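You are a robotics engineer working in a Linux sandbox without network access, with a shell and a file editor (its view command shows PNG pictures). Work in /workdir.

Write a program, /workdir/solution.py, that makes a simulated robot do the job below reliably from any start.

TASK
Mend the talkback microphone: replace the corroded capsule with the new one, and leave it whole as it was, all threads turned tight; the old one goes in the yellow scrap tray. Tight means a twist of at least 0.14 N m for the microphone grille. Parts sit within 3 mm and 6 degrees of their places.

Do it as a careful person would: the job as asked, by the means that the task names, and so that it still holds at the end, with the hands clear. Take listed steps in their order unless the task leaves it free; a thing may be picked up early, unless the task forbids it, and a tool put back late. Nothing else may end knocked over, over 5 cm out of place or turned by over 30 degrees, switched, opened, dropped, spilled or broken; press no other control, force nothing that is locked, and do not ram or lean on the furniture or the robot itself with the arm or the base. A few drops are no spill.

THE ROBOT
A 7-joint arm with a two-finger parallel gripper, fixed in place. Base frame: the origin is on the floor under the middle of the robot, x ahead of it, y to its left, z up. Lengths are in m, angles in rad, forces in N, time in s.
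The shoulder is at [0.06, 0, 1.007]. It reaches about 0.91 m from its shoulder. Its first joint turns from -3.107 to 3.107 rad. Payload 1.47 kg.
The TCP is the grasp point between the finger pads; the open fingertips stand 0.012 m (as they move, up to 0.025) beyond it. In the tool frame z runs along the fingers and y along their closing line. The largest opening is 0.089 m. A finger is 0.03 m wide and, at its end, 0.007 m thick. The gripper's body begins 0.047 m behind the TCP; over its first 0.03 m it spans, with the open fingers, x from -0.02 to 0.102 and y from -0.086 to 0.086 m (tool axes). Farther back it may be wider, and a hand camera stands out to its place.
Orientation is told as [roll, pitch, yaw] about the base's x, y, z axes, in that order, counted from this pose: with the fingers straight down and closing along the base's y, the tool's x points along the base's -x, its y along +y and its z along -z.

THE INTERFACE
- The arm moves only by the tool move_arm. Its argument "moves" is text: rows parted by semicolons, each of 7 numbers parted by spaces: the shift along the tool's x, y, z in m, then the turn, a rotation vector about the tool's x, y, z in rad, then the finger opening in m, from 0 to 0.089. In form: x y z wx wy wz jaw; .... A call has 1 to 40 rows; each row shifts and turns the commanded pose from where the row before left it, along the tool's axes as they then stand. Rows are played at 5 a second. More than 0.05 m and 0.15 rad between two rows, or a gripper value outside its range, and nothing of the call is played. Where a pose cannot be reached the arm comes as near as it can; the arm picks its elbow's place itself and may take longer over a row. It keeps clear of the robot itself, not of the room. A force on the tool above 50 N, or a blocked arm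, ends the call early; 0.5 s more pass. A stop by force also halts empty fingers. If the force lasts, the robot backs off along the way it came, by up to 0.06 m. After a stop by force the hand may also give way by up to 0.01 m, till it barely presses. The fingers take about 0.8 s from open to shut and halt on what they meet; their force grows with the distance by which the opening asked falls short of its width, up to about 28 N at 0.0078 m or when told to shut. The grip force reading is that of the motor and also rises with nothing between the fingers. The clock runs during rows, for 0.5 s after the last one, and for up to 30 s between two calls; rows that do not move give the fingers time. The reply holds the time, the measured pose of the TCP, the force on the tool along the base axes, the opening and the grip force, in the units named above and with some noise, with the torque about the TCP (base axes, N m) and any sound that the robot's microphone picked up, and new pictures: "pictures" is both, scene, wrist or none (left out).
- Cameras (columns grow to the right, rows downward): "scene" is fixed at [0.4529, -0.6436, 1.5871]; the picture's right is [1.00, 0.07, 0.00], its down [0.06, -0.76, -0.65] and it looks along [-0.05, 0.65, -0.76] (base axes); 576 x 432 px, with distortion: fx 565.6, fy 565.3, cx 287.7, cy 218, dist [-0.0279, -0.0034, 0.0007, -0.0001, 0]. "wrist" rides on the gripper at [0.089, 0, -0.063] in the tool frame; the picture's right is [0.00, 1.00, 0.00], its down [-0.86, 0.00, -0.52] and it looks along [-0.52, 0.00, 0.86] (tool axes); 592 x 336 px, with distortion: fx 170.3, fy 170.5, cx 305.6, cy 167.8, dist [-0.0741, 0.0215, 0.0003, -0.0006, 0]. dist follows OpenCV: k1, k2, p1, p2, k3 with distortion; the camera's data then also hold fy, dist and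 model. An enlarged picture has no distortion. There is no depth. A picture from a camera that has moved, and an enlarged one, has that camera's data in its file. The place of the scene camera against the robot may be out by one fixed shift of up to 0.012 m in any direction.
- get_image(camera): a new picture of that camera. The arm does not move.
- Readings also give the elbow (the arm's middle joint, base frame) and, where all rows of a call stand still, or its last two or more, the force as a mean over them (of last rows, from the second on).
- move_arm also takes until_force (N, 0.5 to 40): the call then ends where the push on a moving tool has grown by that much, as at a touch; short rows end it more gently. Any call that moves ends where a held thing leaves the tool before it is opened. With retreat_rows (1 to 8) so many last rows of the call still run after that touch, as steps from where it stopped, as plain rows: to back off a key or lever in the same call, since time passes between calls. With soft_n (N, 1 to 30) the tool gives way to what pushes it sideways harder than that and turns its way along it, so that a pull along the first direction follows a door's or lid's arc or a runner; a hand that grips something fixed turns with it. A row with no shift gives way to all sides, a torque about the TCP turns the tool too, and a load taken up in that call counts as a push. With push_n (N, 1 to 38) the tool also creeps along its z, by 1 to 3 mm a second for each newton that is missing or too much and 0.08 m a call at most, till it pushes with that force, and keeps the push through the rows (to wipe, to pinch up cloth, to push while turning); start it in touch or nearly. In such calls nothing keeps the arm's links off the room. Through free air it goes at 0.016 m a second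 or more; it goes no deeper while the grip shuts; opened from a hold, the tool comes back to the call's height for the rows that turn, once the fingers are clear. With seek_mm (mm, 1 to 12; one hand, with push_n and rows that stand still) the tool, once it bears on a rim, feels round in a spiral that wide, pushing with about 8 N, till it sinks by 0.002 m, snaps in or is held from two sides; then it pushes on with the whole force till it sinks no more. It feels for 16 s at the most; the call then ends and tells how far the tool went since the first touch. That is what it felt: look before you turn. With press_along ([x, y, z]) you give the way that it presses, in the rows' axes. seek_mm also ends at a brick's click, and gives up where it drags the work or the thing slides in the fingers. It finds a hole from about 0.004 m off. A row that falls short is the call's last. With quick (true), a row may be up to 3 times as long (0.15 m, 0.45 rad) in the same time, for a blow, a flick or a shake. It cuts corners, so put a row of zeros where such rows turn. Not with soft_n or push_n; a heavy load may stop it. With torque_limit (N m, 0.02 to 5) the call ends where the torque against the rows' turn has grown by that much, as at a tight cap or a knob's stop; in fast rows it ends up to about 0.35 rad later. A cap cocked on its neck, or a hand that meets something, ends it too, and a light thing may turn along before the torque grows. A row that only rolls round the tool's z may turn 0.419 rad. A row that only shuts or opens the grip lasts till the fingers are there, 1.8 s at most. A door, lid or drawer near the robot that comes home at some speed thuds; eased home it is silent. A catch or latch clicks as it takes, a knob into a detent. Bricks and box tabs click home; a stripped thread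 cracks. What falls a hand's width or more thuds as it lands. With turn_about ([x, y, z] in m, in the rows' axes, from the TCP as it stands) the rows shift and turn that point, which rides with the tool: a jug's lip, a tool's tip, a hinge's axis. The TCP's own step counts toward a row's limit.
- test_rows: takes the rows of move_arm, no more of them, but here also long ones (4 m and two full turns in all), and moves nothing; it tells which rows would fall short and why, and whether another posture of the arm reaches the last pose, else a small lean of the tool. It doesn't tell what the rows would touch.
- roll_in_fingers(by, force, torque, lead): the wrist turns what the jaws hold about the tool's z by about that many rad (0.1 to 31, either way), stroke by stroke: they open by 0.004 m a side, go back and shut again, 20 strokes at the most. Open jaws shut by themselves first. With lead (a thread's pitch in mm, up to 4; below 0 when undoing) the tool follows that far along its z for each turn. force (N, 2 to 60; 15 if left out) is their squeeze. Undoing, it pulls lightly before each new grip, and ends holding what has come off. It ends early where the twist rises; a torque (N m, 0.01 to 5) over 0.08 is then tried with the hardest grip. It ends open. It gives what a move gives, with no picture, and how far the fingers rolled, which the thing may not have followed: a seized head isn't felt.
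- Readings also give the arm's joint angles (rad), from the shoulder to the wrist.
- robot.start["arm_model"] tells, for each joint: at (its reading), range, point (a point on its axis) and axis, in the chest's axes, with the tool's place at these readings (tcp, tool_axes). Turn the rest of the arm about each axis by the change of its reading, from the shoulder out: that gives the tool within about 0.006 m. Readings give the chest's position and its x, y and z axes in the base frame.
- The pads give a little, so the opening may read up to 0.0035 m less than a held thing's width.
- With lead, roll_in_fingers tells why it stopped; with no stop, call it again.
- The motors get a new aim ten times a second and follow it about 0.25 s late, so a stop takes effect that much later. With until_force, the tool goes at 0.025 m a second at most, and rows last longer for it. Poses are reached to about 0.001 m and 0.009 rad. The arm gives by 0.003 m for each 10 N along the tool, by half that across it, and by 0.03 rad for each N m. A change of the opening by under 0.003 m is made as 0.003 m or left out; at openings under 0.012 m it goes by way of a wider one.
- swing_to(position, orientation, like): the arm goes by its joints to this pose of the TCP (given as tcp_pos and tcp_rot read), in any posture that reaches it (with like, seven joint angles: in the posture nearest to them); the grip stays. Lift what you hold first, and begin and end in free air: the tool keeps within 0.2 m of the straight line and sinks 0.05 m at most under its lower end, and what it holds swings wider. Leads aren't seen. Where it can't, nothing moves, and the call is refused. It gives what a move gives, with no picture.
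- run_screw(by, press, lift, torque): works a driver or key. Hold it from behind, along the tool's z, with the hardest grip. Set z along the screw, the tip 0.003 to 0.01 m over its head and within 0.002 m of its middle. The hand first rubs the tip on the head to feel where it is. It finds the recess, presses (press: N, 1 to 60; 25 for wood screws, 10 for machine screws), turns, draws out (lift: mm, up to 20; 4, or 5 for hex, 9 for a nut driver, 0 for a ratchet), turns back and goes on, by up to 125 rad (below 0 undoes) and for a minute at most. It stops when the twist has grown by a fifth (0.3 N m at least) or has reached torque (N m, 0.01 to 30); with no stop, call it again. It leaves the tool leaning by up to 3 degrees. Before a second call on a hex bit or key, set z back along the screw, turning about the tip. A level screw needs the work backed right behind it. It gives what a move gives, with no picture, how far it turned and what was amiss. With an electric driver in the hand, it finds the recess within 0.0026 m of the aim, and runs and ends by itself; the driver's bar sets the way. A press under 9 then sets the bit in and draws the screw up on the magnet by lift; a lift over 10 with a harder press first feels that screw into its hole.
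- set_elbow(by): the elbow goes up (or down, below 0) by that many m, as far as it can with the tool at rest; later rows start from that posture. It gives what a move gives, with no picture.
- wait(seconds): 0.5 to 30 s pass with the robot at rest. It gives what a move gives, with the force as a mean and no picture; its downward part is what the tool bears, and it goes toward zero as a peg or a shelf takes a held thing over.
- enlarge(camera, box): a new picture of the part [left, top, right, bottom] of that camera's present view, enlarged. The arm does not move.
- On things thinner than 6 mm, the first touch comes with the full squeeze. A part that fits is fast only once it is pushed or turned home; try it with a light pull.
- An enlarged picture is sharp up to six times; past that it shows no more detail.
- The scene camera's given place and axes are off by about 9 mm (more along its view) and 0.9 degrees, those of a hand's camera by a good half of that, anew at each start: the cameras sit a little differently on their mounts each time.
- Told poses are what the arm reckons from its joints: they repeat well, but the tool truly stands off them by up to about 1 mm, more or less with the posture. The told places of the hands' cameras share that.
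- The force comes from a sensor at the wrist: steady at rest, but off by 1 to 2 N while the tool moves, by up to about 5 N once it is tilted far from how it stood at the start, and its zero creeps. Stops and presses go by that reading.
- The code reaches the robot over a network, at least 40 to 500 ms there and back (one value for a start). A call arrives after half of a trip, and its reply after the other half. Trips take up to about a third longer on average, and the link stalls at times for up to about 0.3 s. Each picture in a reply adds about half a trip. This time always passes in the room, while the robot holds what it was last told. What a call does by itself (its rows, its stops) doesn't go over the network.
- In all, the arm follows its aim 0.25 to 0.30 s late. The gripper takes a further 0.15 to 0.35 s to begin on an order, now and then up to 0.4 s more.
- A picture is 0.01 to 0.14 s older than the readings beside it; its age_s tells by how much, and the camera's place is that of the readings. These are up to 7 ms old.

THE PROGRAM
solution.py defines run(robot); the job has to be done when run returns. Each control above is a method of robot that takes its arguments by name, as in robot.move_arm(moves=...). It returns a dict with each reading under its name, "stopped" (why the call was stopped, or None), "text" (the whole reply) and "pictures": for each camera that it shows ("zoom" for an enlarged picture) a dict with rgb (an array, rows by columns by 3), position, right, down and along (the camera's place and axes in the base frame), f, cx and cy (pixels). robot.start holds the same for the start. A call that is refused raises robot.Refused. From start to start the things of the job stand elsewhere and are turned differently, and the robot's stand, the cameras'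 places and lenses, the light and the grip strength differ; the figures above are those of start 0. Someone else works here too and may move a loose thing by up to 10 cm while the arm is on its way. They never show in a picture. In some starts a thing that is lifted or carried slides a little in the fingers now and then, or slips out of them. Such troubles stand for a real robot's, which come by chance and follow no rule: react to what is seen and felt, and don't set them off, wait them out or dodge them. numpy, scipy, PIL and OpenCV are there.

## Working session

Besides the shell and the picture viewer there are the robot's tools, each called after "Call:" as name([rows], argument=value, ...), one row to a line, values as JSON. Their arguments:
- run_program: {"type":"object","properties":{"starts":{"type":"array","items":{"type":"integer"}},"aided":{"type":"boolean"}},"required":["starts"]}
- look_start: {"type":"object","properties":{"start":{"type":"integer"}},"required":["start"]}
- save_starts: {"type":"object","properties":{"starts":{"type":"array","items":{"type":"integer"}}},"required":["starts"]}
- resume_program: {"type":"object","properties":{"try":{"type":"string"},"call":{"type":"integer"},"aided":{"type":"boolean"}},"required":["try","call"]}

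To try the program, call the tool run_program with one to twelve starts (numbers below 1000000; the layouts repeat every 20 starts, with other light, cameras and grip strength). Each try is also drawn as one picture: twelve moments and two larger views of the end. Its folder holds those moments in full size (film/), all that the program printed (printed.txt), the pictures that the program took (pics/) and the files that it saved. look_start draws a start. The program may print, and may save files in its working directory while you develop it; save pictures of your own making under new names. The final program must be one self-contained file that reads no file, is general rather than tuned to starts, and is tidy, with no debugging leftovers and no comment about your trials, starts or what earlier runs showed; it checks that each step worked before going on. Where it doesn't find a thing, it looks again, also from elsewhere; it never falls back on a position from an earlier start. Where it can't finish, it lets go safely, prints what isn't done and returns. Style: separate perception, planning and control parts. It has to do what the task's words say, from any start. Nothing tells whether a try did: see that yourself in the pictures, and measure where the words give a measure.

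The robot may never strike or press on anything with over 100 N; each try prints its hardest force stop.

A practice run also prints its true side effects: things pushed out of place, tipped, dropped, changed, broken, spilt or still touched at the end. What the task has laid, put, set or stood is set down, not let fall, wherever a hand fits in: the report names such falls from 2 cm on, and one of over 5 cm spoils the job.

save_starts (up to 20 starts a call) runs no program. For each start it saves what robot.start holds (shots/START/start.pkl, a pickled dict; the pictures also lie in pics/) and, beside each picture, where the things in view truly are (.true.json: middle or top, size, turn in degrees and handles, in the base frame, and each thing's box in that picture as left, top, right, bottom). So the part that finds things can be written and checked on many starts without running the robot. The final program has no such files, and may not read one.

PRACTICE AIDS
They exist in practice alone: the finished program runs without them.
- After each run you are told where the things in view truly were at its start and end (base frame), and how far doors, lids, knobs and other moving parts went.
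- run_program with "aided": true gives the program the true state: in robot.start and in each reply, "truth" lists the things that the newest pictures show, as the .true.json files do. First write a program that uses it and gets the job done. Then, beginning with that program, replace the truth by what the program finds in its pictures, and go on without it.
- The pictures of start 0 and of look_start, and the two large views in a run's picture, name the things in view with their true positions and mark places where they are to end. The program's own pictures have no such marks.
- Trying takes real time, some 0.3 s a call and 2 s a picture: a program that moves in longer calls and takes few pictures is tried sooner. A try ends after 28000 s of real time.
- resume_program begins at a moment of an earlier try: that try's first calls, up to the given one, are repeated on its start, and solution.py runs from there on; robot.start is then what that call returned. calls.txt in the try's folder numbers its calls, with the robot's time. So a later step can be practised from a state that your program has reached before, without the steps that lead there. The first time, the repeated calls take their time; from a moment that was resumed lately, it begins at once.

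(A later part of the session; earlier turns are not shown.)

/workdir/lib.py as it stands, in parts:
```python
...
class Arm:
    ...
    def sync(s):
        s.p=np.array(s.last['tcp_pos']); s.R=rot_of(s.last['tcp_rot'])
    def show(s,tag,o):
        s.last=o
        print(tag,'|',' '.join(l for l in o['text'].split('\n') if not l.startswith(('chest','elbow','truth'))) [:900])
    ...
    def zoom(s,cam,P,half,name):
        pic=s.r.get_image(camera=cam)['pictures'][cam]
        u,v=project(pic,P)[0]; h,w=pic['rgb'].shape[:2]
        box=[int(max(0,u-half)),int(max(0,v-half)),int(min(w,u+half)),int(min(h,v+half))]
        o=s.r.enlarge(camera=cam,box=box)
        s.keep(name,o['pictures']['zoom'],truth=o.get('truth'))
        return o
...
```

```bash
cd /workdir; cat runs/010_start3/printed.txt | sed 's/| newca [^|]*//; s/| micrgr [^|]*//; s/| foamli [^|]*//; s/| talkmi [^|]*//' | cut -c1-230
```

```text
go       t225.7 p[0.6487, -0.2142, 1.026] r[0.0, 0.003, 0.033] F[0.04, 0.07, -0.18] T[0.0, 0.01, 0.0] o0.0248 g23.5 j7 2.76   | corrca [0.647, -0.215, 1.008] y-118 t0
fine0    t226.6 p[0.6486, -0.2142, 1.0259] r[0.0, 0.003, 0.033] F[0.1, 0.2, -0.4] T[-0.04, 0.03, 0.0] o0.0248 g23.6 j7 2.76   | corrca [0.647, -0.215, 1.008] y-118 t0
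fine0    t227.6 p[0.6486, -0.2141, 1.0259] r[0.0, 0.004, 0.035] F[0.1, 0.1, -0.4] T[-0.02, 0.02, 0.0] o0.0248 g24.0 j7 2.76   | corrca [0.647, -0.215, 1.008] y-118 t0
fine0    t228.5 p[0.6486, -0.2142, 1.0259] r[0.0, 0.003, 0.033] F[0.0, 0.3, -0.3] T[-0.05, 0.01, 0.0] o0.0248 g23.9 j7 2.76   | corrca [0.647, -0.215, 1.008] y-118 t0
fine0    t229.4 p[0.6495, -0.2144, 1.0257] r[0.0, 0.003, 0.033] F[-0.1, 0.2, -0.3] T[-0.04, -0.01, 0.01] o0.0248 g23.7 j7 2.76   | corrca [0.648, -0.215, 1.008] y-118 t0
fine0    t230.3 p[0.6494, -0.2144, 1.0256] r[0.0, 0.003, 0.033] F[-0.1, 0.2, -0.4] T[-0.04, -0.01, 0.0] o0.0248 g24.2 j7 2.76   | corrca [0.648, -0.215, 1.008] y-118 t0
fine0    t231.3 p[0.6494, -0.2144, 1.0256] r[0.0, 0.003, 0.033] F[-0.1, 0.0, -0.5] T[-0.01, -0.02, 0.0] o0.0248 g24.0 j7 2.76   | corrca [0.648, -0.215, 1.008] y-118 t0
fine0    t232.2 p[0.6494, -0.2144, 1.0256] r[0.0, 0.003, 0.033] F[-0.1, 0.0, -0.3] T[0.0, -0.01, 0.01] o0.0248 g23.7 j7 2.76   | corrca [0.648, -0.215, 1.008] y-118 t0
fine0    t233.1 p[0.6494, -0.2144, 1.0256] r[0.0, 0.003, 0.033] F[0.0, 0.2, -0.5] T[-0.04, 0.01, 0.0] o0.0248 g23.6 j7 2.76   | corrca [0.648, -0.215, 1.008] y-118 t0
fine0    t234.0 p[0.6494, -0.2144, 1.0256] r[0.0, 0.003, 0.033] F[-0.1, 0.0, -0.4] T[-0.01, -0.01, 0.01] o0.0248 g23.7 j7 2.76   | corrca [0.648, -0.215, 1.008] y-118 t0
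fine0    t235.0 p[0.6486, -0.2143, 1.0267] r[0.0, 0.003, 0.033] F[-0.1, -0.2, -0.5] T[0.02, -0.01, 0.0] o0.0248 g23.4 j7 2.76   | corrca [0.647, -0.215, 1.009] y-118 t0
fine0    t235.9 p[0.6487, -0.2143, 1.0266] r[0.0, 0.003, 0.033] F[0.1, 0.0, -0.5] T[-0.01, 0.03, 0.0] o0.0248 g23.8 j7 2.76   | corrca [0.647, -0.215, 1.009] y-118 t0
fine0    t236.8 p[0.6486, -0.2144, 1.0266] r[0.0, 0.003, 0.033] F[-0.2, -0.1, -0.5] T[0.01, -0.03, 0.0] o0.0248 g24.1 j7 2.76   | corrca [0.647, -0.215, 1.009] y-118 t0
fine1    t237.7 p[0.6486, -0.2144, 1.0266] r[0.0, 0.003, 0.033] F[-0.1, -0.1, -0.5] T[0.0, 0.0, 0.0] o0.0248 g23.8 j7 2.76   | corrca [0.647, -0.215, 1.009] y-118 t0
fine1    t238.7 p[0.6486, -0.2144, 1.0266] r[0.0, 0.003, 0.033] F[-0.1, 0.0, -0.4] T[-0.01, -0.01, 0.0] o0.0248 g23.8 j7 2.76   | corrca [0.647, -0.215, 1.009] y-118 t0
fine1    t239.6 p[0.6489, -0.2131, 1.0262] r[0.0, 0.003, 0.033] F[-0.1, 0.1, -0.4] T[-0.02, -0.01, 0.0] o0.0248 g23.9 j7 2.76   | corrca [0.648, -0.214, 1.009] y-118 t0
fine1    t240.5 p[0.6489, -0.2133, 1.0264] r[0.0, 0.003, 0.033] F[-0.1, 0.1, -0.4] T[-0.03, -0.01, 0.0] o0.0248 g23.9 j7 2.76   | corrca [0.648, -0.214, 1.009] y-118 t0
fine1    t241.5 p[0.6489, -0.2133, 1.0264] r[0.0, 0.003, 0.033] F[-0.2, 0.1, -0.5] T[-0.02, -0.02, 0.0] o0.0248 g23.9 j7 2.76   | corrca [0.648, -0.214, 1.009] y-118 t0
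fine1    t242.4 p[0.6489, -0.2133, 1.0264] r[0.0, 0.003, 0.033] F[0.1, 0.1, -0.4] T[-0.01, 0.01, 0.0] o0.0248 g23.6 j7 2.76   | corrca [0.648, -0.214, 1.009] y-118 t0
fine1    t243.3 p[0.6489, -0.2133, 1.0264] r[0.0, 0.003, 0.033] F[0.0, 0.1, -0.4] T[-0.02, 0.0, 0.0] o0.0248 g24.3 j7 2.76   | corrca [0.648, -0.214, 1.009] y-118 t0
fine1    t244.2 p[0.6489, -0.2133, 1.0264] r[0.0, 0.003, 0.033] F[-0.1, 0.0, -0.5] T[-0.01, -0.02, 0.0] o0.0248 g24.3 j7 2.76   | corrca [0.648, -0.214, 1.009] y-118 t0
fine1    t245.1 p[0.6489, -0.2133, 1.0264] r[0.0, 0.003, 0.033] F[-0.1, 0.0, -0.4] T[-0.01, -0.01, 0.0] o0.0248 g24.0 j7 2.76   | corrca [0.648, -0.214, 1.009] y-118 t0
fine1    t246.1 p[0.6485, -0.2143, 1.0264] r[0.0, 0.003, 0.033] F[-0.1, -0.1, -0.6] T[0.0, -0.01, 0.0] o0.0248 g23.8 j7 2.76   | corrca [0.647, -0.215, 1.009] y-118 t0
fine1    t247.0 p[0.6486, -0.2142, 1.0263] r[0.0, 0.003, 0.033] F[-0.1, 0.0, -0.6] T[-0.01, -0.01, 0.0] o0.0248 g23.7 j7 2.76   | corrca [0.647, -0.215, 1.009] y-118 t0
fine1    t247.9 p[0.6486, -0.2142, 1.0263] r[0.0, 0.003, 0.033] F[0.0, 0.0, -0.5] T[-0.01, 0.01, 0.0] o0.0248 g23.7 j7 2.76   | corrca [0.647, -0.215, 1.009] y-118 t0
go       t250.1 p[0.6484, -0.2128, 1.0181] r[-0.004, 0.0, 0.702] F[0.03, 0.1, -0.55] T[-0.01, 0.01, 0.0] o0.0248 g23.5 j7 2.13   | corrca [0.648, -0.215, 1.0] y-80 t0
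push     t251.6 p[0.6484, -0.213, 1.0162] r[-0.004, 0.0, 0.7] F[0.06, -0.05, -0.74] T[0.01, 0.02, 0.0] o0.0248 g23.6 j7 2.13   | corrca [0.648, -0.215, 0.999] y-80 t0
push     t253.2 p[0.6487, -0.213, 1.0152] r[-0.004, 0.0, 0.7] F[0.02, 0.1, -0.5] T[-0.03, 0.02, 0.0] o0.0248 g23.7 j7 2.13   | corrca [0.648, -0.215, 0.998] y-80 t0
push     t254.8 p[0.6486, -0.2126, 1.0139] r[-0.002, 0.0, 0.702] F[-0.47, 0.82, 1.78] T[0.05, 0.05, 0.0] o0.0248 g23.2 j7 2.13   | corrca [0.648, -0.214, 0.996] y-80 t0
push     t256.3 p[0.6486, -0.2126, 1.0139] r[-0.002, -0.002, 0.702] F[-0.3, 1.75, 3.53] T[0.09, 0.07, 0.0] o0.0248 g24.2 j7 2.13   | corrca [0.648, -0.214, 0.996] y-80 t0
push     t257.9 p[0.6485, -0.2125, 1.0138] r[-0.002, -0.002, 0.702] F[-0.66, 1.99, 4.63] T[0.09, 0.1, 0.0] o0.0248 g23.5 j7 2.13   | corrca [0.648, -0.214, 0.996] y-80 t0
push     t259.5 p[0.6481, -0.2129, 1.0089] r[0.0, -0.002, 0.702] F[0.02, 1.99, 1.34] T[0.1, 0.04, 0.0] o0.0248 g23.8 j7 2.13   | corrca [0.648, -0.214, 0.991] y-80 t0
push     t261.1 p[0.6482, -0.2128, 1.0089] r[-0.002, -0.002, 0.702] F[-1.03, 2.62, 2.83] T[0.08, 0.08, -0.01] o0.0248 g23.5 j7 2.13   | corrca [0.648, -0.214, 0.991] y-80 t0
push     t262.6 p[0.6481, -0.2128, 1.0089] r[-0.002, -0.002, 0.702] F[-0.61, 2.97, 4.21] T[0.1, 0.06, 0.0] o0.0248 g24.3 j7 2.13   | corrca [0.648, -0.214, 0.991] y-80 t0
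push     t264.3 p[0.6482, -0.2128, 1.0089] r[0.0, -0.002, 0.702] F[-3.21, 3.75, 6.22] T[0.1, 0.15, 0.0] o0.0248 g24.2 j7 2.13   | corrca [0.648, -0.214, 0.991] y-80 t0
push     t265.8 p[0.6481, -0.2128, 1.0089] r[-0.003, -0.003, 0.701] F[-2.03, 3.44, 7.77] T[0.11, 0.13, 0.0] o0.0248 g23.7 j7 2.13   | corrca [0.648, -0.214, 0.991] y-80 t0
push     t267.4 p[0.6482, -0.2128, 1.0088] r[-0.002, -0.002, 0.701] F[-4.38, 4.12, 9.66] T[0.13, 0.22, 0.01] o0.0248 g23.5 j7 2.13   | corrca [0.648, -0.214, 0.991] y-80 t0
push     t268.9 p[0.6481, -0.2128, 1.0088] r[-0.007, -0.003, 0.701] F[-3.29, 3.88, 11.34] T[0.12, 0.2, 0.0] o0.0248 g23.8 j7 2.13   | corrca [0.648, -0.214, 0.991] y-80 t0
push     t270.6 p[0.6482, -0.2128, 1.0088] r[-0.005, -0.003, 0.702] F[-5.64, 4.65, 13.14] T[0.15, 0.29, 0.0] o0.0248 g23.7 j7 2.13   | corrca [0.648, -0.214, 0.991] y-80 t0
push     t272.1 p[0.6481, -0.2127, 1.0088] r[-0.009, -0.005, 0.702] F[-4.39, 4.18, 14.95] T[0.13, 0.27, 0.01] o0.0248 g23.5 j7 2.13   | corrca [0.648, -0.214, 0.991] y-80 t1
push     t273.7 p[0.6481, -0.2127, 1.0088] r[-0.009, -0.005, 0.702] F[-4.58, 4.24, 16.14] T[0.17, 0.24, 0.0] o0.0248 g23.3 j7 2.13   | corrca [0.648, -0.214, 0.991] y-80 t1
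push     t275.2 p[0.6481, -0.2126, 1.0087] r[-0.011, -0.005, 0.702] F[-5.18, 4.49, 18.6] T[0.18, 0.3, 0.01] o0.0248 g23.4 j7 2.13   | corrca [0.648, -0.214, 0.991] y-80 t1
```

```bash
cd /workdir; grep -n "" runs/010_start3/calls.txt | sed -n '141,143p'; cat lib.py > solution.py; cat >> solution.py <<'EOF'
def still(a,n,tag,**kw):
    o=a.r.move_arm(moves='; '.join(['0 0 0 0 0 0 %.4f'%a.jaw]*n),**kw); a.show(tag,o); a.sync(); return o
def run(robot):
    a=Arm(robot); a.jaw=0.0
    still(a,8,'seek',push_n=10,seek_mm=3,pictures='scene')
    for f in (16,20,24,28,32,36):
        o=still(a,10,'push%d'%f,push_n=f,pictures='scene')
        if 'heard' in o['text']: break
    still(a,10,'relax',push_n=1,pictures='scene')
    a.jaw=0.04
    still(a,5,'open',pictures='scene')
    a.zoom('scene',[0.648,-0.214,0.985],25,'seated')
EOF
```

```text
141:141 247.9 s move_arm
142:142 250.1 s move_arm
143:143 251.6 s move_arm
```

Call:
resume_program(try="runs/010_start3", call=142, aided=true)

```text
start 3: the program ran to its end; ended at 276 s after 11 calls; force stops 0; side effects: none; picture: runs/011_start3/film.png
truly, at the start (base frame, m): talkback microphone middle [0.644, -0.215, 0.916], turned -135.0 degrees; new capsule middle [0.529, -0.323, 0.865], turned -87.0 degrees; microphone grille middle [0.644, -0.215, 0.996], turned -135.0 degrees; yellow scrap tray top [0.721, -0.099, 0.854], turned -135.0 degrees
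truly, at the end (base frame, m): talkback microphone middle [0.648, -0.214, 0.916], turned -118.0 degrees; foam liner middle [0.56, -0.11, 0.869], turned -111.0 degrees; new capsule middle [0.529, -0.323, 0.865], turned -87.0 degrees; microphone grille middle [0.5, -0.171, 0.878], turned 32.0 degrees; corroded capsule middle [0.648, -0.214, 0.99], turned -79.0 degrees; yellow scrap tray top [0.721, -0.099, 0.854], turned -135.0 degrees; yellow scrap tray middle [0.721, -0.099, 0.862], turned -135.0 degrees; vacuum tube middle [0.8, -0.275, 0.884], turned -135.0 degrees; vacuum tube middle [0.832, -0.242, 0.884], turned -135.0 degrees; pickup bobbin middle [0.693, -0.382, 0.858], turned 35.0 degrees; vacuum tube middle [0.865, -0.21, 0.884], turned -135.0 degrees; tube holder block middle [0.849, -0.226, 0.86], turned -45.0 degrees; vacuum tube middle [0.897, -0.177, 0.884], turned -135.0 degrees; tube tester test button middle [0.87, -0.367, 0.934], slid to -0.0 (shut 0.0, open 0.003); pickup bobbin middle [0.622, -0.452, 0.858], turned 49.0 degrees; pickup winder reset button middle [0.766, -0.461, 0.924], slid to -0.0 (shut 0.0, open 0.003)
truly, parts that move: tube tester test button slides from 0 (shut) to 3 (open) mm: -0 at the start, -0 to -0 on the way, -0 at the end; pickup winder reset button slides from 0 (shut) to 3 (open) mm: -0 at the start, -0 to -0 on the way, -0 at the end
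 [0.648, -0.214, 0.916] y-118 t0 | foamli [0.56, -0.11, 0.869] y-111 t0 | newca [0.529, -0.323, 0.865] y-87 t0 | micrgr [0.5, -0.171, 0.878] y32 t0 | corrca [0.648, -0.214, 0.991] y-80 t1
push20   t258.6 p[0.6484, -0.2123, 1.0086] r[-0.01, -0.009, 0.702] F[-5.56, 2.18, 19.18] T[0.06, 0.31, 0.0] o0.0248 g24.2 j7 2.13   | talkmi [0.648, -0.214, 0.916] y-118 t0 | foamli [0.56, -0.11, 0.869] y-111 t0 | newca [0.529, -0.323, 0.865] y-87 t0 | micrgr [0.5, -0.171, 0.878] y32 t0 | corrca [0.648, -0.214, 0.991] y-80 t1
push24   t261.4 p[0.6484, -0.2121, 1.0079] r[-0.014, -0.01, 0.702] F[-6.76, 2.59, 23.01] T[0.09, 0.34, 0.0] o0.0248 g24.2 j7 2.13   | talkmi [0.648, -0.214, 0.916] y-118 t0 | foamli [0.56, -0.11, 0.869] y-111 t0 | newca [0.529, -0.323, 0.865] y-87 t0 | micrgr [0.5, -0.171, 0.878] y32 t0 | corrca [0.648, -0.214, 0.991] y-80 t1
push28   t264.2 p[0.6484, -0.212, 1.0075] r[-0.016, -0.012, 0.702] F[-8.58, 3.12, 27.01] T[0.13, 0.37, 0.0] o0.0248 g23.9 j7 2.13   | talkmi [0.648, -0.214, 0.916] y-118 t0 | foamli [0.56, -0.11, 0.869] y-111 t0 | newca [0.529, -0.323, 0.865] y-87 t0 | micrgr [0.5, -0.171, 0.878] y32 t0 | corrca [0.648, -0.214, 0.991] y-80 t1
push32   t267.1 p[0.6484, -0.212, 1.0072] r[-0.016, -0.014, 0.701] F[-10.38, 4.37, 31.06] T[0.14, 0.44, -0.01] o0.0248 g24.0 j7 2.13   | talkmi [0.648, -0.214, 0.916] y-118 t0 | foamli [0.56, -0.11, 0.869] y-111 t0 | newca [0.529, -0.323, 0.865] y-87 t0 | micrgr [0.5, -0.171, 0.878] y32 t0 | corrca [0.648, -0.214, 0.991] y-80 t1
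push36   t270.1 p[0.6484, -0.2121, 1.0055] r[-0.012, -0.016, 0.702] F[-11.7, 4.99, 34.47] T[0.36, 0.58, -0.03] o0.0248 g24.4 j7 2.13 ['heard: snap']  | talkmi [0.648, -0.214, 0.916] y-118 t0 | foamli [0.56, -0.11, 0.869] y-111 t0 | newca [0.529, -0.323, 0.865] y-87 t0 | micrgr [0.5, -0.171, 0.878] y32 t0 | corrca [0.648, -0.214, 0.99] y-79 t0
relax    t272.9 p[0.6486, -0.2122, 1.0054] r[-0.002, -0.009, 0.7] F[-1.95, 2.35, 6.38] T[0.1, -0.11, -0.06] o0.0248 g24.0 j7 2.12   | talkmi [0.648, -0.214, 0.916] y-118 t0 | foamli [0.56, -0.11, 0.869] y-111 t0 | newca [0.529, -0.323, 0.865] y-87 t0 | micrgr [0.5, -0.171, 0.878] y32 t0 | corrca [0.648, -0.214, 0.99] y-79 t0
open     t275.1 p[0.6486, -0.2127, 1.005] r[-0.007, -0.002, 0.7] F[-0.06, 0.73, -0.03] T[-0.05, 0.01, 0.0] o0.0399 g0.1 j7 2.13   | talkmi [0.648, -0.214, 0.916] y-118 t0 | foamli [0.56, -0.11, 0.869] y-111 t0 | newca [0.529, -0.323, 0.865] y-87 t0 | micrgr [0.5, -0.171, 0.878] y32 t0 | corrca [0.648, -0.214, 0.99] y-79 t0
```

```bash
cd /workdir; cat > lib2.py <<'EOF'
import numpy as np, cv2, pickle
from scipy.spatial.transform import Rotation as Rot
R0=np.diag([-1.,1.,-1.]); UP=np.array([0,0,1.])
def rot_of(rpy): return Rot.from_euler('xyz',rpy).as_matrix()@R0
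def down(yaw,pitch=0.): return Rot.from_euler('z',yaw).as_matrix()@Rot.from_euler('y',pitch).as_matrix()@R0
def wrap(a): return (a+np.pi)%(2*np.pi)-np.pi
def project(pic,P):
    P=np.atleast_2d(P)-pic['position']
    z=P@pic['along']; x=P@pic['right']/z; y=P@pic['down']/z
    d=pic.get('dist')
    if d is not None:
        r2=x*x+y*y; k=1+d[0]*r2+d[1]*r2*r2+d[4]*r2**3
        x,y=x*k+2*d[2]*x*y+d[3]*(r2+2*x*x), y*k+d[2]*(r2+2*y*y)+2*d[3]*x*y
    return np.stack([pic['f']*x+pic['cx'],pic.get('fy',pic['f'])*y+pic['cy']],1)
KEYS={'talkback microphone':'mic','microphone grille':'gri','foam liner':'foam','new capsule':'new','corroded capsule':'old','yellow scrap tray':'tray'}
class Arm:
    def __init__(s,robot):
        s.r=robot; s.T={}; s.n=0; s.jaw=min(0.089,robot.start['opening']); s.cams=dict(robot.start.get('pictures') or {}); s.take('start',robot.start); s.sync()
    def sync(s): s.ap,s.aR=s.p.copy(),s.R.copy()
    def take(s,tag,o):
        s.last=o; s.p=np.array(o['tcp_pos']); s.R=rot_of(o['tcp_rot']); s.yaw=o['tcp_rot'][2]
        s.F=np.array(o.get('mean force',o['wrist_force'])); s.M=np.array(o['wrist_torque']); s.j7=o['joint angles'][6]; s.open=o['opening']
        s.extra=[l for l in o['text'].split('\n') if not l.startswith(('time_s','tcp_','wrist_','mean force','opening','grasp_','joint','elbow','chest','truth'))]
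        t=s.truth(o)
        print('%-7s t%.1f p%s r%s F%s T%s o%.4f g%.1f j7 %.2f'%(tag,o['time_s'],o['tcp_pos'],o['tcp_rot'],s.F.round(1).tolist(),o['wrist_torque'],o['opening'],o['grasp_force'],s.j7),[e[:90] for e in s.extra] or '',t)
        return o
    def truth(s,o):
        t=''
        for x in o.get('truth') or []:
            k=KEYS.get(x['name'])
            if k=='tray' and 'top' not in x: continue
            if k:
                v=(x.get('centre',x.get('top')),x['yaw'],x.get('tilt',0))
                if s.T.get(k)!=v: t+=' |%s %s y%d t%d'%(k,*v)
                s.T[k]=v
        return t
    def at(s,k): return np.array(s.T[k][0])
    def rows(s,tag,rows,**kw):
        for k in range(0,len(rows),40):
            o=s.take(tag,s.r.move_arm(moves='; '.join(' '.join('%.6f'%v for v in r) for r in rows[k:k+40]),**kw))
            if o['stopped'] or 'out of reach' in o['text']:
                s.sync(); return False
        if 'soft_n' in kw or 'push_n' in kw: s.sync()
        return True
    def seg(s,p,R,step,turn,wind=None):
        rv=Rot.from_matrix(R@s.aR.T).as_rotvec()
        if wind is not None:
            rest=Rot.from_matrix(Rot.from_euler('z',-wind).as_matrix()@R@s.aR.T).as_rotvec()
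        else: wind,rest=0.,rv
        n=max(1,int(np.ceil(max(np.linalg.norm(p-s.ap)/step,(abs(wind)+np.linalg.norm(rest))/turn))))
        out=[];Rc=s.aR
        for i in range(1,n+1):
            Rn=Rot.from_euler('z',wind*i/n).as_matrix()@Rot.from_rotvec(rest*i/n).as_matrix()@s.aR
            out.append([*(Rc.T@((p-s.ap)/n)),*Rot.from_matrix(Rc.T@Rn).as_rotvec(),s.jaw]); Rc=Rn
        s.ap,s.aR=p,R
        return out
    def wind_to(s,yaw,p):
        daz=wrap(np.arctan2(p[1],p[0]-0.06)-np.arctan2(s.p[1],s.p[0]-0.06))
        d=wrap(yaw-s.yaw)
        return min((d,d-2*np.pi,d+2*np.pi),key=lambda w:abs(s.j7+daz-w))
    def go(s,p,yaw=None,jaw=None,step=0.04,tag='go',fine=False,hold=0,**kw):
        p=np.array(p,float)
        if jaw is not None: s.jaw=jaw
        s.sync()
        w=0. if yaw is None else s.wind_to(yaw,p)
        R=down(s.yaw if yaw is None else yaw)
        if fine: rows=s.seg(p+0.004*UP,R,step,0.14,w)+s.seg(p,R,0.0041,0.14)
        else: rows=s.seg(p,R,step,0.14,w)
        ok=s.rows(tag,rows+[[0]*6+[s.jaw]]*hold,**kw)
        if ok and fine and np.linalg.norm((s.p-p)[:2])>0.0002:
            s.sync(); ok=s.rows(tag+'+',s.seg(p+0.004*UP,R,step,0.14)+s.seg(p,R,0.0041,0.14))
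        return ok
    def shift(s,d,step=0.004,tag='shift',hold=0,**kw):
        return s.rows(tag,s.seg(s.ap+np.array(d,float),s.aR,step,0.14)+[[0]*6+[s.jaw]]*hold,**kw)
    def still(s,n,tag,jaw=None,**kw):
        if jaw is not None: s.jaw=jaw
        return s.rows(tag,[[0]*6+[s.jaw]]*n,**kw)
    def spin(s,ang,dz=0.,per=0.1,hold=0,tag='spin',**kw):
        n=max(1,int(np.ceil(abs(ang)/per-1e-6)))
        s.ap=s.ap+s.aR[:,2]*dz; s.aR=s.aR@Rot.from_rotvec([0,0,ang]).as_matrix()
        return s.rows(tag,[[0,0,dz/n,0,0,ang/n,s.jaw]]*n+[[0]*6+[s.jaw]]*hold,**kw)
    def keep(s,name,pic,o):
        s.n+=1
        pickle.dump(dict(pic=pic,tcp=s.last['tcp_pos'],rot=s.last['tcp_rot'],opening=s.last['opening'],truth=o.get('truth')),open('%03d_%s.pkl'%(s.n,name),'wb'))
    def snap(s,cam,name):
        o=s.r.get_image(camera=cam); s.keep(name,o['pictures'][cam],o); print('  snap',s.truth(o))
    def zoom(s,cam,P,half,name):
        pic=dict(s.cams[cam])
        if cam=='wrist':
            st=s.r.start; Rs=rot_of(st['tcp_rot']); D=s.R@Rs.T
            pic['position']=s.p+D@(pic['position']-np.array(st['tcp_pos']))
            for k in ('right','down','along'): pic[k]=D@pic[k]
        u,v=project(pic,P)[0]; h,w=pic['rgb'].shape[:2]
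        box=[int(max(0,u-half)),int(max(0,v-half)),int(min(w,u+half)),int(min(h,v+half))]
        o=s.r.enlarge(camera=cam,box=box); s.keep(name,o['pictures']['zoom'],o); print('  zoom',s.truth(o))
EOF
cat lib2.py > solution.py; cat >> solution.py <<'EOF'
def run(robot):
    a=Arm(robot)
    m=a.at('gri'); az=np.arctan2(m[1],m[0]-0.06)
    a.go([m[0],m[1],1.07],az+2.0)
    a.go([m[0],m[1],0.996],fine=True,jaw=0.07)
    a.still(5,'grip',jaw=0.,soft_n=1)
    a.still(4,'open',jaw=0.066)
    a.spin(1.6,per=0.4)
    a.still(5,'grip',jaw=0.,soft_n=1,pictures='scene')
    for s in range(4):
        for k in range(4):
            if s%2==0: a.spin(-1.35,hold=3,soft_n=2,pictures='scene' if k==3 else 'none',tag='soft')
            else: a.spin(-1.35,dz=-1.35/6.283*0.0015,per=0.07,hold=3,pictures='scene' if k==3 else 'none')
        a.shift([0,0,0.004],hold=3,tag='pull')
        a.shift([0,0,-0.004],hold=3,tag='back')
        a.still(4,'open',jaw=0.066)
        a.spin(5.4,per=0.4)
        a.still(5,'grip',jaw=0.,soft_n=1)
EOF
```

```text
(no output)
```

Call:
run_program(starts=[0], aided=true)

```text
start 0: the program ran to its end; ended at 130 s after 43 calls; force stops 0; side effects: mic grille is still touched; picture: runs/012_start0/film.png
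truly, at the start (base frame, m): talkback microphone middle [0.45, -0.223, 0.916], turned -105.0 degrees; new capsule middle [0.552, -0.311, 0.865], turned -19.0 degrees; microphone grille middle [0.45, -0.223, 0.996], turned -105.0 degrees; yellow scrap tray top [0.615, -0.134, 0.854], turned -135.0 degrees
truly, at the end (base frame, m): talkback microphone middle [0.45, -0.223, 0.916], turned -105.0 degrees; new capsule middle [0.552, -0.311, 0.865], turned -19.0 degrees; microphone grille middle [0.45, -0.223, 1.001], turned 53.0 degrees; yellow scrap tray top [0.615, -0.134, 0.854], turned -135.0 degrees; yellow scrap tray middle [0.615, -0.134, 0.862], turned -135.0 degrees; pickup bobbin middle [0.587, -0.417, 0.858], turned 35.0 degrees; vacuum tube middle [0.694, -0.31, 0.884], turned -135.0 degrees; vacuum tube middle [0.726, -0.278, 0.884], turned -135.0 degrees; pickup bobbin middle [0.516, -0.488, 0.858], turned 49.0 degrees; tube holder block middle [0.743, -0.261, 0.86], turned -45.0 degrees; vacuum tube middle [0.759, -0.245, 0.884], turned -135.0 degrees; pickup winder reset button middle [0.66, -0.497, 0.924], slid to -0.0 (shut 0.0, open 0.003); vacuum tube middle [0.791, -0.213, 0.884], turned -135.0 degrees; pickup winder start button middle [0.632, -0.525, 0.924], slid to -0.0 (shut 0.0, open 0.003); copper wire spool middle [0.442, -0.562, 0.87], turned -45.0 degrees; tube tester test button middle [0.764, -0.403, 0.934], slid to -0.0 (shut 0.0, open 0.003)
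truly, parts that move: tube tester test button slides from 0 (shut) to 3 (open) mm: -0 at the start, -0 to -0 on the way, -0 at the end; pickup winder turns knob turns from 0 (shut) to 270 (open) degrees: 0 at the start, 0 to 0 on the way, 0 at the end; pickup winder speed knob turns from 0 (shut) to 270 (open) degrees: 0 at the start, 0 to 0 on the way, 0 at the end; pickup winder reset button slides from 0 (shut) to 3 (open) mm: -0 at the start, -0 to -0 on the way, -0 at the end; pickup winder start button slides from 0 (shut) to 3 (open) mm: -0 at the start, -0 to -0 on the way, -0 at the end
.9 j7 1.33   |gri [0.45, -0.223, 0.999] y-128 t0
soft    t79.7 p[0.4503, -0.2234, 0.9988] r[0.0, -0.002, 2.572] F[0.4, 0.0, 1.0] T[-0.02, 0.05, 0.02] o0.0531 g27.4 j7 0.01   |gri [0.45, -0.223, 1.0] y-51 t0
soft    t83.8 p[0.4505, -0.2235, 0.9991] r[0.0, -0.002, -2.36] F[0.3, -0.0, 0.5] T[-0.01, -0.01, 0.03] o0.0531 g27.6 j7 -1.33   |gri [0.45, -0.223, 1.0] y26 t0
soft    t87.9 p[0.4503, -0.2235, 0.9994] r[0.0, -0.002, -1.01] F[0.4, 0.5, 1.6] T[-0.01, 0.02, 0.01] o0.0531 g27.5 j7 -2.68   |gri [0.45, -0.223, 1.0] y103 t0
pull    t89.4 p[0.4503, -0.2235, 0.9994] r[0.0, -0.002, -1.01] F[3.0, -1.2, -6.5] T[-0.12, -0.09, 0.0] o0.0531 g27.9 j7 -2.68  
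back    t91.0 p[0.4503, -0.2235, 0.9994] r[0.0, -0.002, -1.01] F[0.1, 0.5, -0.3] T[-0.04, 0.07, -0.01] o0.0531 g27.8 j7 -2.68  
open    t92.9 p[0.4503, -0.2235, 0.9994] r[0.0, -0.002, -1.01] F[0.3, 0.2, 0.1] T[-0.06, 0.03, 0.0] o0.0660 g0.1 j7 -2.68  
spin    t96.3 p[0.4501, -0.2227, 0.9992] r[-0.002, 0.002, -0.127] F[0.4, 0.0, 0.5] T[-0.01, 0.06, 0.0] o0.0660 g0.0 j7 2.71  
grip    t98.3 p[0.4499, -0.2235, 0.9997] r[-0.003, 0.002, -0.127] F[0.1, -0.1, 1.3] T[-0.02, 0.03, 0.0] o0.0536 g28.0 j7 2.71  
spin    t103.6 p[0.4501, -0.2239, 1.0] r[-0.004, 0.002, 1.22] F[1.3, -2.2, 0.1] T[-0.04, 0.06, -0.02] o0.0536 g27.6 j7 1.37   |gri [0.45, -0.223, 1.001] y-180 t0
spin    t108.8 p[0.4503, -0.2235, 1.0005] r[-0.002, 0.005, 2.578] F[2.5, -1.1, 1.6] T[-0.13, 0.04, -0.01] o0.0536 g27.7 j7 0.01   |gri [0.45, -0.223, 1.001] y-102 t0
spin    t114.0 p[0.4502, -0.2232, 1.0005] r[0.002, 0.005, -2.36] F[3.3, -0.1, 2.3] T[-0.02, 0.04, 0.0] o0.0536 g28.0 j7 -1.33   |gri [0.45, -0.223, 1.001] y-25 t0
spin    t119.3 p[0.4497, -0.2227, 1.0004] r[0.002, 0.0, -1.005] F[0.6, 0.3, 3.0] T[-0.07, 0.02, 0.0] o0.0536 g27.1 j7 -2.67   |gri [0.45, -0.223, 1.001] y53 t0
pull    t121.0 p[0.4497, -0.2227, 1.0034] r[0.002, 0.0, -1.007] F[0.1, 0.1, -0.3] T[0.0, 0.0, 0.0] o0.0536 g27.2 j7 -2.67   |gri [0.45, -0.223, 1.004] y53 t0
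back    t122.6 p[0.4499, -0.223, 1.0006] r[0.002, 0.0, -1.007] F[0.1, 0.5, 1.4] T[-0.1, 0.05, 0.01] o0.0536 g27.6 j7 -2.67   |gri [0.45, -0.223, 1.001] y53 t0
open    t124.7 p[0.45, -0.223, 0.9995] r[0.002, 0.0, -1.007] F[0.2, 0.5, 0.5] T[-0.1, 0.0, 0.0] o0.0660 g0.1 j7 -2.67  
spin    t128.2 p[0.4499, -0.2232, 0.9994] r[0.0, -0.002, -0.131] F[0.3, 0.4, 0.2] T[-0.06, 0.04, 0.0] o0.0660 g0.0 j7 2.73  
grip    t130.4 p[0.45, -0.2232, 0.9996] r[0.0, -0.002, -0.124] F[-0.2, 0.2, 0.1] T[-0.06, -0.04, 0.01] o0.0545 g27.8 j7 2.73
```

```bash
cd /workdir; cat runs/012_start0/printed.txt | cut -c1-230
```

```text
start   t0.0 p[0.3852, -0.0708, 1.2408] r[0.0, 0.0, 0.002] F[-0.1, -0.1, -0.2] T[0.01, -0.01, 0.0] o0.0888 g0.0 j7 2.33   |mic [0.45, -0.223, 0.916] y-105 t0 |new [0.552, -0.311, 0.865] y-19 t0 |gri [0.45, -0.223, 0.996] y-105 t0 
go      t3.0 p[0.4503, -0.2232, 1.0705] r[-0.002, -0.002, 1.483] F[-0.1, 0.0, 0.0] T[-0.01, -0.01, 0.0] o0.0888 g0.0 j7 1.00  
go      t4.2 p[0.4494, -0.2227, 0.996] r[0.002, 0.004, 1.484] F[0.1, 0.2, 0.2] T[-0.03, 0.02, 0.0] o0.0699 g0.2 j7 1.02  
go+     t5.2 p[0.4507, -0.224, 0.996] r[0.0, 0.004, 1.484] F[0.1, 0.2, 0.2] T[-0.03, 0.02, 0.0] o0.0699 g0.0 j7 1.02  
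grip    t7.3 p[0.4501, -0.2234, 0.9966] r[0.002, 0.0, 1.48] F[-0.2, 0.3, 0.8] T[-0.08, 0.03, -0.01] o0.0536 g28.2 j7 1.03  
open    t9.1 p[0.4502, -0.2234, 0.9966] r[0.002, 0.0, 1.48] F[0.1, 0.3, 0.1] T[-0.07, 0.0, 0.0] o0.0660 g0.1 j7 1.03  
spin    t10.6 p[0.4497, -0.2238, 0.9963] r[0.004, 0.0, -0.122] F[0.3, 0.0, 0.3] T[-0.01, 0.05, 0.0] o0.0660 g0.2 j7 2.53  
grip    t12.6 p[0.4499, -0.2235, 0.9966] r[0.004, 0.0, -0.124] F[0.2, 0.5, 0.2] T[-0.07, 0.05, 0.01] o0.0536 g27.1 j7 2.53  
soft    t16.7 p[0.4501, -0.2239, 0.9969] r[0.004, 0.0, 1.229] F[0.8, -1.2, 0.3] T[0.0, -0.03, 0.02] o0.0536 g27.3 j7 1.28   |gri [0.45, -0.223, 0.997] y-27 t0
soft    t20.8 p[0.4507, -0.2238, 0.9971] r[0.004, -0.002, 2.578] F[0.4, 0.5, 0.4] T[-0.07, -0.03, 0.02] o0.0536 g27.9 j7 -0.03   |gri [0.45, -0.223, 0.997] y50 t0
soft    t24.8 p[0.4508, -0.2231, 0.9976] r[0.004, -0.004, -2.361] F[0.2, 0.8, 0.4] T[-0.13, -0.02, 0.03] o0.0536 g26.9 j7 -1.35   |gri [0.45, -0.223, 0.997] y127 t0
soft    t28.8 p[0.4499, -0.2231, 0.998] r[0.003, -0.003, -1.007] F[-0.4, -0.0, 1.8] T[0.06, 0.01, -0.01] o0.0536 g27.8 j7 -2.70   |gri [0.45, -0.223, 0.998] y-155 t0
pull    t30.5 p[0.4499, -0.2231, 0.998] r[0.003, -0.003, -1.007] F[2.6, -1.9, -7.1] T[-0.08, -0.1, 0.01] o0.0536 g27.4 j7 -2.70  
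back    t32.2 p[0.4499, -0.2231, 0.998] r[0.003, -0.003, -1.007] F[-0.3, -0.0, -0.3] T[0.04, 0.03, 0.02] o0.0536 g27.5 j7 -2.70  
open    t34.2 p[0.4499, -0.2231, 0.998] r[0.003, -0.003, -1.007] F[0.0, -0.1, 0.2] T[0.03, 0.0, 0.0] o0.0665 g0.0 j7 -2.70  
spin    t37.6 p[0.4497, -0.2236, 0.9974] r[-0.004, -0.002, -0.131] F[-0.1, 0.0, 0.2] T[-0.01, -0.01, 0.01] o0.0665 g0.0 j7 2.66  
grip    t39.9 p[0.4498, -0.2233, 0.9977] r[-0.004, -0.002, -0.129] F[0.1, 0.2, 0.3] T[-0.05, -0.01, 0.0] o0.0545 g27.0 j7 2.66  
spin    t45.1 p[0.4502, -0.2239, 0.998] r[-0.003, 0.0, 1.225] F[1.2, -2.2, 0.1] T[-0.03, 0.03, -0.03] o0.0545 g27.4 j7 1.33   |gri [0.45, -0.223, 0.998] y-78 t0
spin    t50.3 p[0.4506, -0.2237, 0.9984] r[-0.003, 0.0, 2.578] F[2.7, -0.7, 2.3] T[0.0, 0.06, -0.02] o0.0545 g27.5 j7 -0.01   |gri [0.45, -0.223, 0.998] y0 t0
spin    t55.6 p[0.4505, -0.223, 0.9987] r[-0.002, 0.0, -2.353] F[2.7, -0.7, 2.3] T[0.01, 0.05, -0.02] o0.0545 g27.6 j7 -1.35   |gri [0.45, -0.223, 0.999] y77 t0
spin    t60.8 p[0.45, -0.2229, 0.9992] r[-0.003, 0.0, -1.005] F[-0.2, -0.5, 3.0] T[-0.07, 0.04, -0.02] o0.0545 g27.9 j7 -2.69   |gri [0.45, -0.223, 0.999] y154 t0
pull    t62.5 p[0.45, -0.2229, 0.9992] r[-0.004, 0.0, -1.007] F[1.3, -1.1, -4.2] T[-0.1, 0.01, 0.04] o0.0545 g27.3 j7 -2.69  
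back    t64.2 p[0.45, -0.2229, 0.9992] r[-0.004, 0.0, -1.007] F[-1.0, 0.7, 1.5] T[-0.02, 0.02, 0.03] o0.0545 g28.0 j7 -2.69  
open    t66.0 p[0.45, -0.2228, 0.9981] r[-0.004, 0.0, -1.007] F[0.1, 0.1, 0.7] T[0.0, 0.04, 0.0] o0.0660 g0.2 j7 -2.69  
spin    t69.4 p[0.4499, -0.2233, 0.9977] r[-0.002, -0.002, -0.122] F[0.0, -0.1, 0.1] T[0.0, 0.0, 0.01] o0.0660 g0.1 j7 2.67  
grip    t71.7 p[0.4501, -0.2232, 0.9981] r[0.0, -0.002, -0.12] F[0.2, 0.3, 0.2] T[-0.04, 0.01, 0.0] o0.0531 g27.5 j7 2.67  
soft    t75.7 p[0.4502, -0.2235, 0.9985] r[0.0, -0.002, 1.229] F[-0.1, 0.2, 1.3] T[-0.01, 0.02, 0.03] o0.0531 g27.9 j7 1.33   |gri [0.45, -0.223, 0.999] y-128 t0
soft    t79.7 p[0.4503, -0.2234, 0.9988] r[0.0, -0.002, 2.572] F[0.4, 0.0, 1.0] T[-0.02, 0.05, 0.02] o0.0531 g27.4 j7 0.01   |gri [0.45, -0.223, 1.0] y-51 t0
soft    t83.8 p[0.4505, -0.2235, 0.9991] r[0.0, -0.002, -2.36] F[0.3, -0.0, 0.5] T[-0.01, -0.01, 0.03] o0.0531 g27.6 j7 -1.33   |gri [0.45, -0.223, 1.0] y26 t0
soft    t87.9 p[0.4503, -0.2235, 0.9994] r[0.0, -0.002, -1.01] F[0.4, 0.5, 1.6] T[-0.01, 0.02, 0.01] o0.0531 g27.5 j7 -2.68   |gri [0.45, -0.223, 1.0] y103 t0
pull    t89.4 p[0.4503, -0.2235, 0.9994] r[0.0, -0.002, -1.01] F[3.0, -1.2, -6.5] T[-0.12, -0.09, 0.0] o0.0531 g27.9 j7 -2.68  
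back    t91.0 p[0.4503, -0.2235, 0.9994] r[0.0, -0.002, -1.01] F[0.1, 0.5, -0.3] T[-0.04, 0.07, -0.01] o0.0531 g27.8 j7 -2.68  
open    t92.9 p[0.4503, -0.2235, 0.9994] r[0.0, -0.002, -1.01] F[0.3, 0.2, 0.1] T[-0.06, 0.03, 0.0] o0.0660 g0.1 j7 -2.68  
spin    t96.3 p[0.4501, -0.2227, 0.9992] r[-0.002, 0.002, -0.127] F[0.4, 0.0, 0.5] T[-0.01, 0.06, 0.0] o0.0660 g0.0 j7 2.71  
grip    t98.3 p[0.4499, -0.2235, 0.9997] r[-0.003, 0.002, -0.127] F[0.1, -0.1, 1.3] T[-0.02, 0.03, 0.0] o0.0536 g28.0 j7 2.71  
spin    t103.6 p[0.4501, -0.2239, 1.0] r[-0.004, 0.002, 1.22] F[1.3, -2.2, 0.1] T[-0.04, 0.06, -0.02] o0.0536 g27.6 j7 1.37   |gri [0.45, -0.223, 1.001] y-180 t0
spin    t108.8 p[0.4503, -0.2235, 1.0005] r[-0.002, 0.005, 2.578] F[2.5, -1.1, 1.6] T[-0.13, 0.04, -0.01] o0.0536 g27.7 j7 0.01   |gri [0.45, -0.223, 1.001] y-102 t0
spin    t114.0 p[0.4502, -0.2232, 1.0005] r[0.002, 0.005, -2.36] F[3.3, -0.1, 2.3] T[-0.02, 0.04, 0.0] o0.0536 g28.0 j7 -1.33   |gri [0.45, -0.223, 1.001] y-25 t0
spin    t119.3 p[0.4497, -0.2227, 1.0004] r[0.002, 0.0, -1.005] F[0.6, 0.3, 3.0] T[-0.07, 0.02, 0.0] o0.0536 g27.1 j7 -2.67   |gri [0.45, -0.223, 1.001] y53 t0
pull    t121.0 p[0.4497, -0.2227, 1.0034] r[0.002, 0.0, -1.007] F[0.1, 0.1, -0.3] T[0.0, 0.0, 0.0] o0.0536 g27.2 j7 -2.67   |gri [0.45, -0.223, 1.004] y53 t0
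back    t122.6 p[0.4499, -0.223, 1.0006] r[0.002, 0.0, -1.007] F[0.1, 0.5, 1.4] T[-0.1, 0.05, 0.01] o0.0536 g27.6 j7 -2.67   |gri [0.45, -0.223, 1.001] y53 t0
open    t124.7 p[0.45, -0.223, 0.9995] r[0.002, 0.0, -1.007] F[0.2, 0.5, 0.5] T[-0.1, 0.0, 0.0] o0.0660 g0.1 j7 -2.67  
spin    t128.2 p[0.4499, -0.2232, 0.9994] r[0.0, -0.002, -0.131] F[0.3, 0.4, 0.2] T[-0.06, 0.04, 0.0] o0.0660 g0.0 j7 2.73  
grip    t130.4 p[0.45, -0.2232, 0.9996] r[0.0, -0.002, -0.124] F[-0.2, 0.2, 0.1] T[-0.06, -0.04, 0.01] o0.0545 g27.8 j7 2.73  
```

```bash
cd /workdir; cat > aided1.py <<'EOF'
def zmax(p):
    r=np.hypot(p[0]-0.06,p[1]); return 0.76+np.sqrt(max(0.638**2-(r-0.076)**2,0))
def az(p): return np.arctan2(p[1],p[0]-0.06)
def carry(a,p,yaw,top,**kw):
    p=np.array(p,float)
    if a.p[2]<min(top,zmax(a.p))-0.002: a.go([*a.p[:2],min(top,zmax(a.p))],step=0.02,tag='up')
    q=a.p.copy(); rows=[]; a.sync(); w=a.wind_to(yaw,p); y0=a.yaw
    n=max(1,int(np.ceil(max(np.linalg.norm((p-q)[:2])/0.03,abs(w)/0.13))))
    for i in range(1,n+1):
        x=q+(p-q)*i/n; x[2]=min(top,zmax(x)); rows+=a.seg(x,down(y0+w*i/n),0.045,0.14)
    a.rows('carry',rows)
    a.go(p,yaw,**kw)
def away(p,m,off=0.):
    return np.arctan2(m[1]-p[1],m[0]-p[0])+off
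def heard(a,w): return any(w in e for e in a.extra)
def run(robot):
    a=Arm(robot)
    m=a.at('gri'); A=az(m); tyaw=np.radians(a.T['tray'][1]); u=np.array([np.cos(tyaw),np.sin(tyaw),0]); v=np.array([u[1],-u[0],0])
    parks=[]
    for s,t in [(0.14,0),(0.14,0.04),(0.14,-0.04),(0.2,0),(0.2,0.04),(0.26,0),(0.26,0.04),(0.32,0),(0.38,0),(0.44,0)]:
        q=m+s*u+t*v
        if all(np.linalg.norm((q-o)[:2])>0.08 for o in parks+[a.at('new')]): parks.append(q)
    pg,pf=parks[:2]
    def at(p,z): return np.array([p[0],p[1],z])
    def centre(z,jaw,yaw,hold=0.):
        a.go(at(m,z),yaw-1.6,fine=True,jaw=jaw)
        a.still(5,'grip',jaw=hold,soft_n=1)
        a.still(3,'open',jaw=jaw)
        a.spin(-1.6,per=0.4)
        a.still(5,'grip',jaw=hold,soft_n=1)
    def place(p,z,jaw):
        carry(a,at(p,z+0.012),away(p,m,0.7),1.065,pictures='scene')
        a.shift([0,0,-0.025],step=0.003,until_force=2,tag='touch')
        a.still(4,'open',jaw=jaw,pictures='scene')
    def pick(k,z,jaw,hold):
        a.snap('scene',k); p=a.at(k); y=away(p,m,0.7)
        a.jaw=jaw
        carry(a,at(p,z+0.06),y+1.57,1.07); a.zoom('wrist',a.at(k),50,k); p=a.at(k)
        a.go(at(p,z),y,fine=True)
        a.still(5,'grip',jaw=hold,pictures='scene')
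    a.go(at(m,1.07),A+2.0); a.zoom('wrist',m,60,'mic'); m=a.at('gri')
    a.go(at(m,0.996),A+2.0,fine=True,jaw=0.07)
    a.still(5,'grip',jaw=0.,soft_n=1); a.still(3,'open',jaw=0.066)
    for s in range(7):
        a.spin(2.7-a.j7,per=0.4)
        a.still(5,'grip',jaw=0.,soft_n=1)
        a.spin(-5.3,per=0.14,soft_n=2,tag='undo')
        if s>=2:
            z=a.p[2]; a.shift([0,0,0.004],hold=3,tag='pull')
            if a.p[2]-z>0.002 and a.F[2]>-2: break
            a.shift([0,0,-0.004],tag='back')
        a.still(3,'open',jaw=0.066)
    m=a.p.copy(); zg=a.p[2]-0.004-0.973
    a.shift([0,0,0.06],step=0.01,pictures='scene'); a.zoom('wrist',a.p-0.03*UP,70,'heldgri')
    place(pg,0.85+zg,0.075)
    a.jaw=0.055; carry(a,at(m,1.06),A+2,1.06); a.zoom('wrist',at(m,0.995),50,'foam')
    a.go(at(m,1.015),fine=True); a.still(5,'grip',jaw=0.031,soft_n=1)
    a.shift([0,0,0.045],step=0.01,pictures='scene'); a.zoom('wrist',a.p-0.03*UP,60,'heldfoam')
    place(pf,0.89,0.055)
    a.jaw=0.045; carry(a,at(m,1.05),A+2,1.05); a.zoom('wrist',at(m,0.99),45,'old')
    centre(1.006,0.04,A+3.6)
    m=a.p.copy()
    for k in range(12):
        a.shift([0,0,0.003],hold=3,tag='pull')
        if heard(a,'pop') or a.p[2]>m[2]+0.003 or a.F[2]<-15: break
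    if a.p[2]<m[2]+0.003:
        for k in range(10):
            a.spin(0.015*(1 if k%2 else -1)*(k+1),hold=3,tag='twist')
            if heard(a,'pop') or a.p[2]>m[2]+0.003: break
    a.go(at(m,1.05),pictures='scene'); a.zoom('wrist',at(m,1.0),55,'heldold')
    t=a.at('tray'); carry(a,at(t,0.90),tyaw+np.pi,1.05,pictures='scene')
    a.shift([0,0,-0.025],step=0.003,until_force=2,tag='touch'); a.still(4,'open',jaw=0.04)
    pick('new',0.881,0.05,0.)
    a.still(3,'open',jaw=0.04); a.spin(1.57 if a.j7<0 else -1.57,per=0.3); a.still(5,'grip',jaw=0.)
    carry(a,at(m,1.03),A+3.6,1.05,pictures='scene'); a.zoom('wrist',at(m,0.995),50,'heldnew')
    a.go(at(m,1.017),fine=True)
    a.still(8,'seek',push_n=12,seek_mm=3)
    a.still(8,'push',push_n=15,soft_n=2,pictures='scene')
    a.still(3,'open',jaw=0.04)
    a.go(at(m,1.04),fine=True); a.still(5,'shut',jaw=0.)
    a.shift([0,0,-0.02],step=0.003,until_force=2,tag='touch')
    for f in (15,20,25,30,34,38):
        a.still(8,'push%d'%f,push_n=f,soft_n=2)
        if heard(a,'snap'): break
    else:
        for k in range(6):
            a.shift([0,0,-0.002],hold=3,tag='more')
            if heard(a,'snap') or a.F[2]>46: break
    a.shift([0,0,0.05],step=0.01,pictures='scene'); a.zoom('wrist',at(m,0.99),45,'new')
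    pick('foam',0.89,0.055,0.031)
    a.still(3,'open',jaw=0.05); a.spin(1.57 if a.j7<0 else -1.57,per=0.3); a.still(5,'grip',jaw=0.031)
    carry(a,at(m,1.06),A+3.6,1.065,pictures='scene'); a.zoom('wrist',at(m,1.02),60,'heldfoam')
    a.go(at(m,1.05),fine=True)
    a.shift([0,0,-0.04],step=0.003,until_force=2,tag='touch',pictures='scene'); a.still(3,'open',jaw=0.055)
    pick('gri',0.878,0.075,0.)
    a.still(3,'open',jaw=0.07); a.spin(1.57 if a.j7<0 else -1.57,per=0.3); a.still(5,'grip',jaw=0.)
    carry(a,at(m,1.06),A+5.8,1.065,pictures='scene'); a.zoom('wrist',at(m,1.02),70,'heldgri')
    a.go(at(m,1.05),fine=True)
    a.shift([0,0,-0.06],step=0.003,until_force=2,tag='touch',pictures='scene')
    for s in range(6):
        for k in range(5):
            ok=a.spin(1.05,per=0.1,push_n=4,soft_n=2,torque_limit=0.1,tag='screw',pictures='scene' if k==4 else 'none')
            if not ok: break
        if not ok: break
        a.still(3,'open',jaw=0.066); a.spin(-2.7-a.j7,per=0.4); a.still(5,'grip',jaw=0.,soft_n=1)
    for k in range(14):
        a.spin(0.02,hold=3,tag='tight',pictures='scene')
        if abs(a.M[2])>0.3: break
    a.still(4,'open',jaw=0.075); a.go(at(m,1.07),pictures='scene')
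EOF
cat lib2.py aided1.py > solution.py
```

```text
(no output)
```

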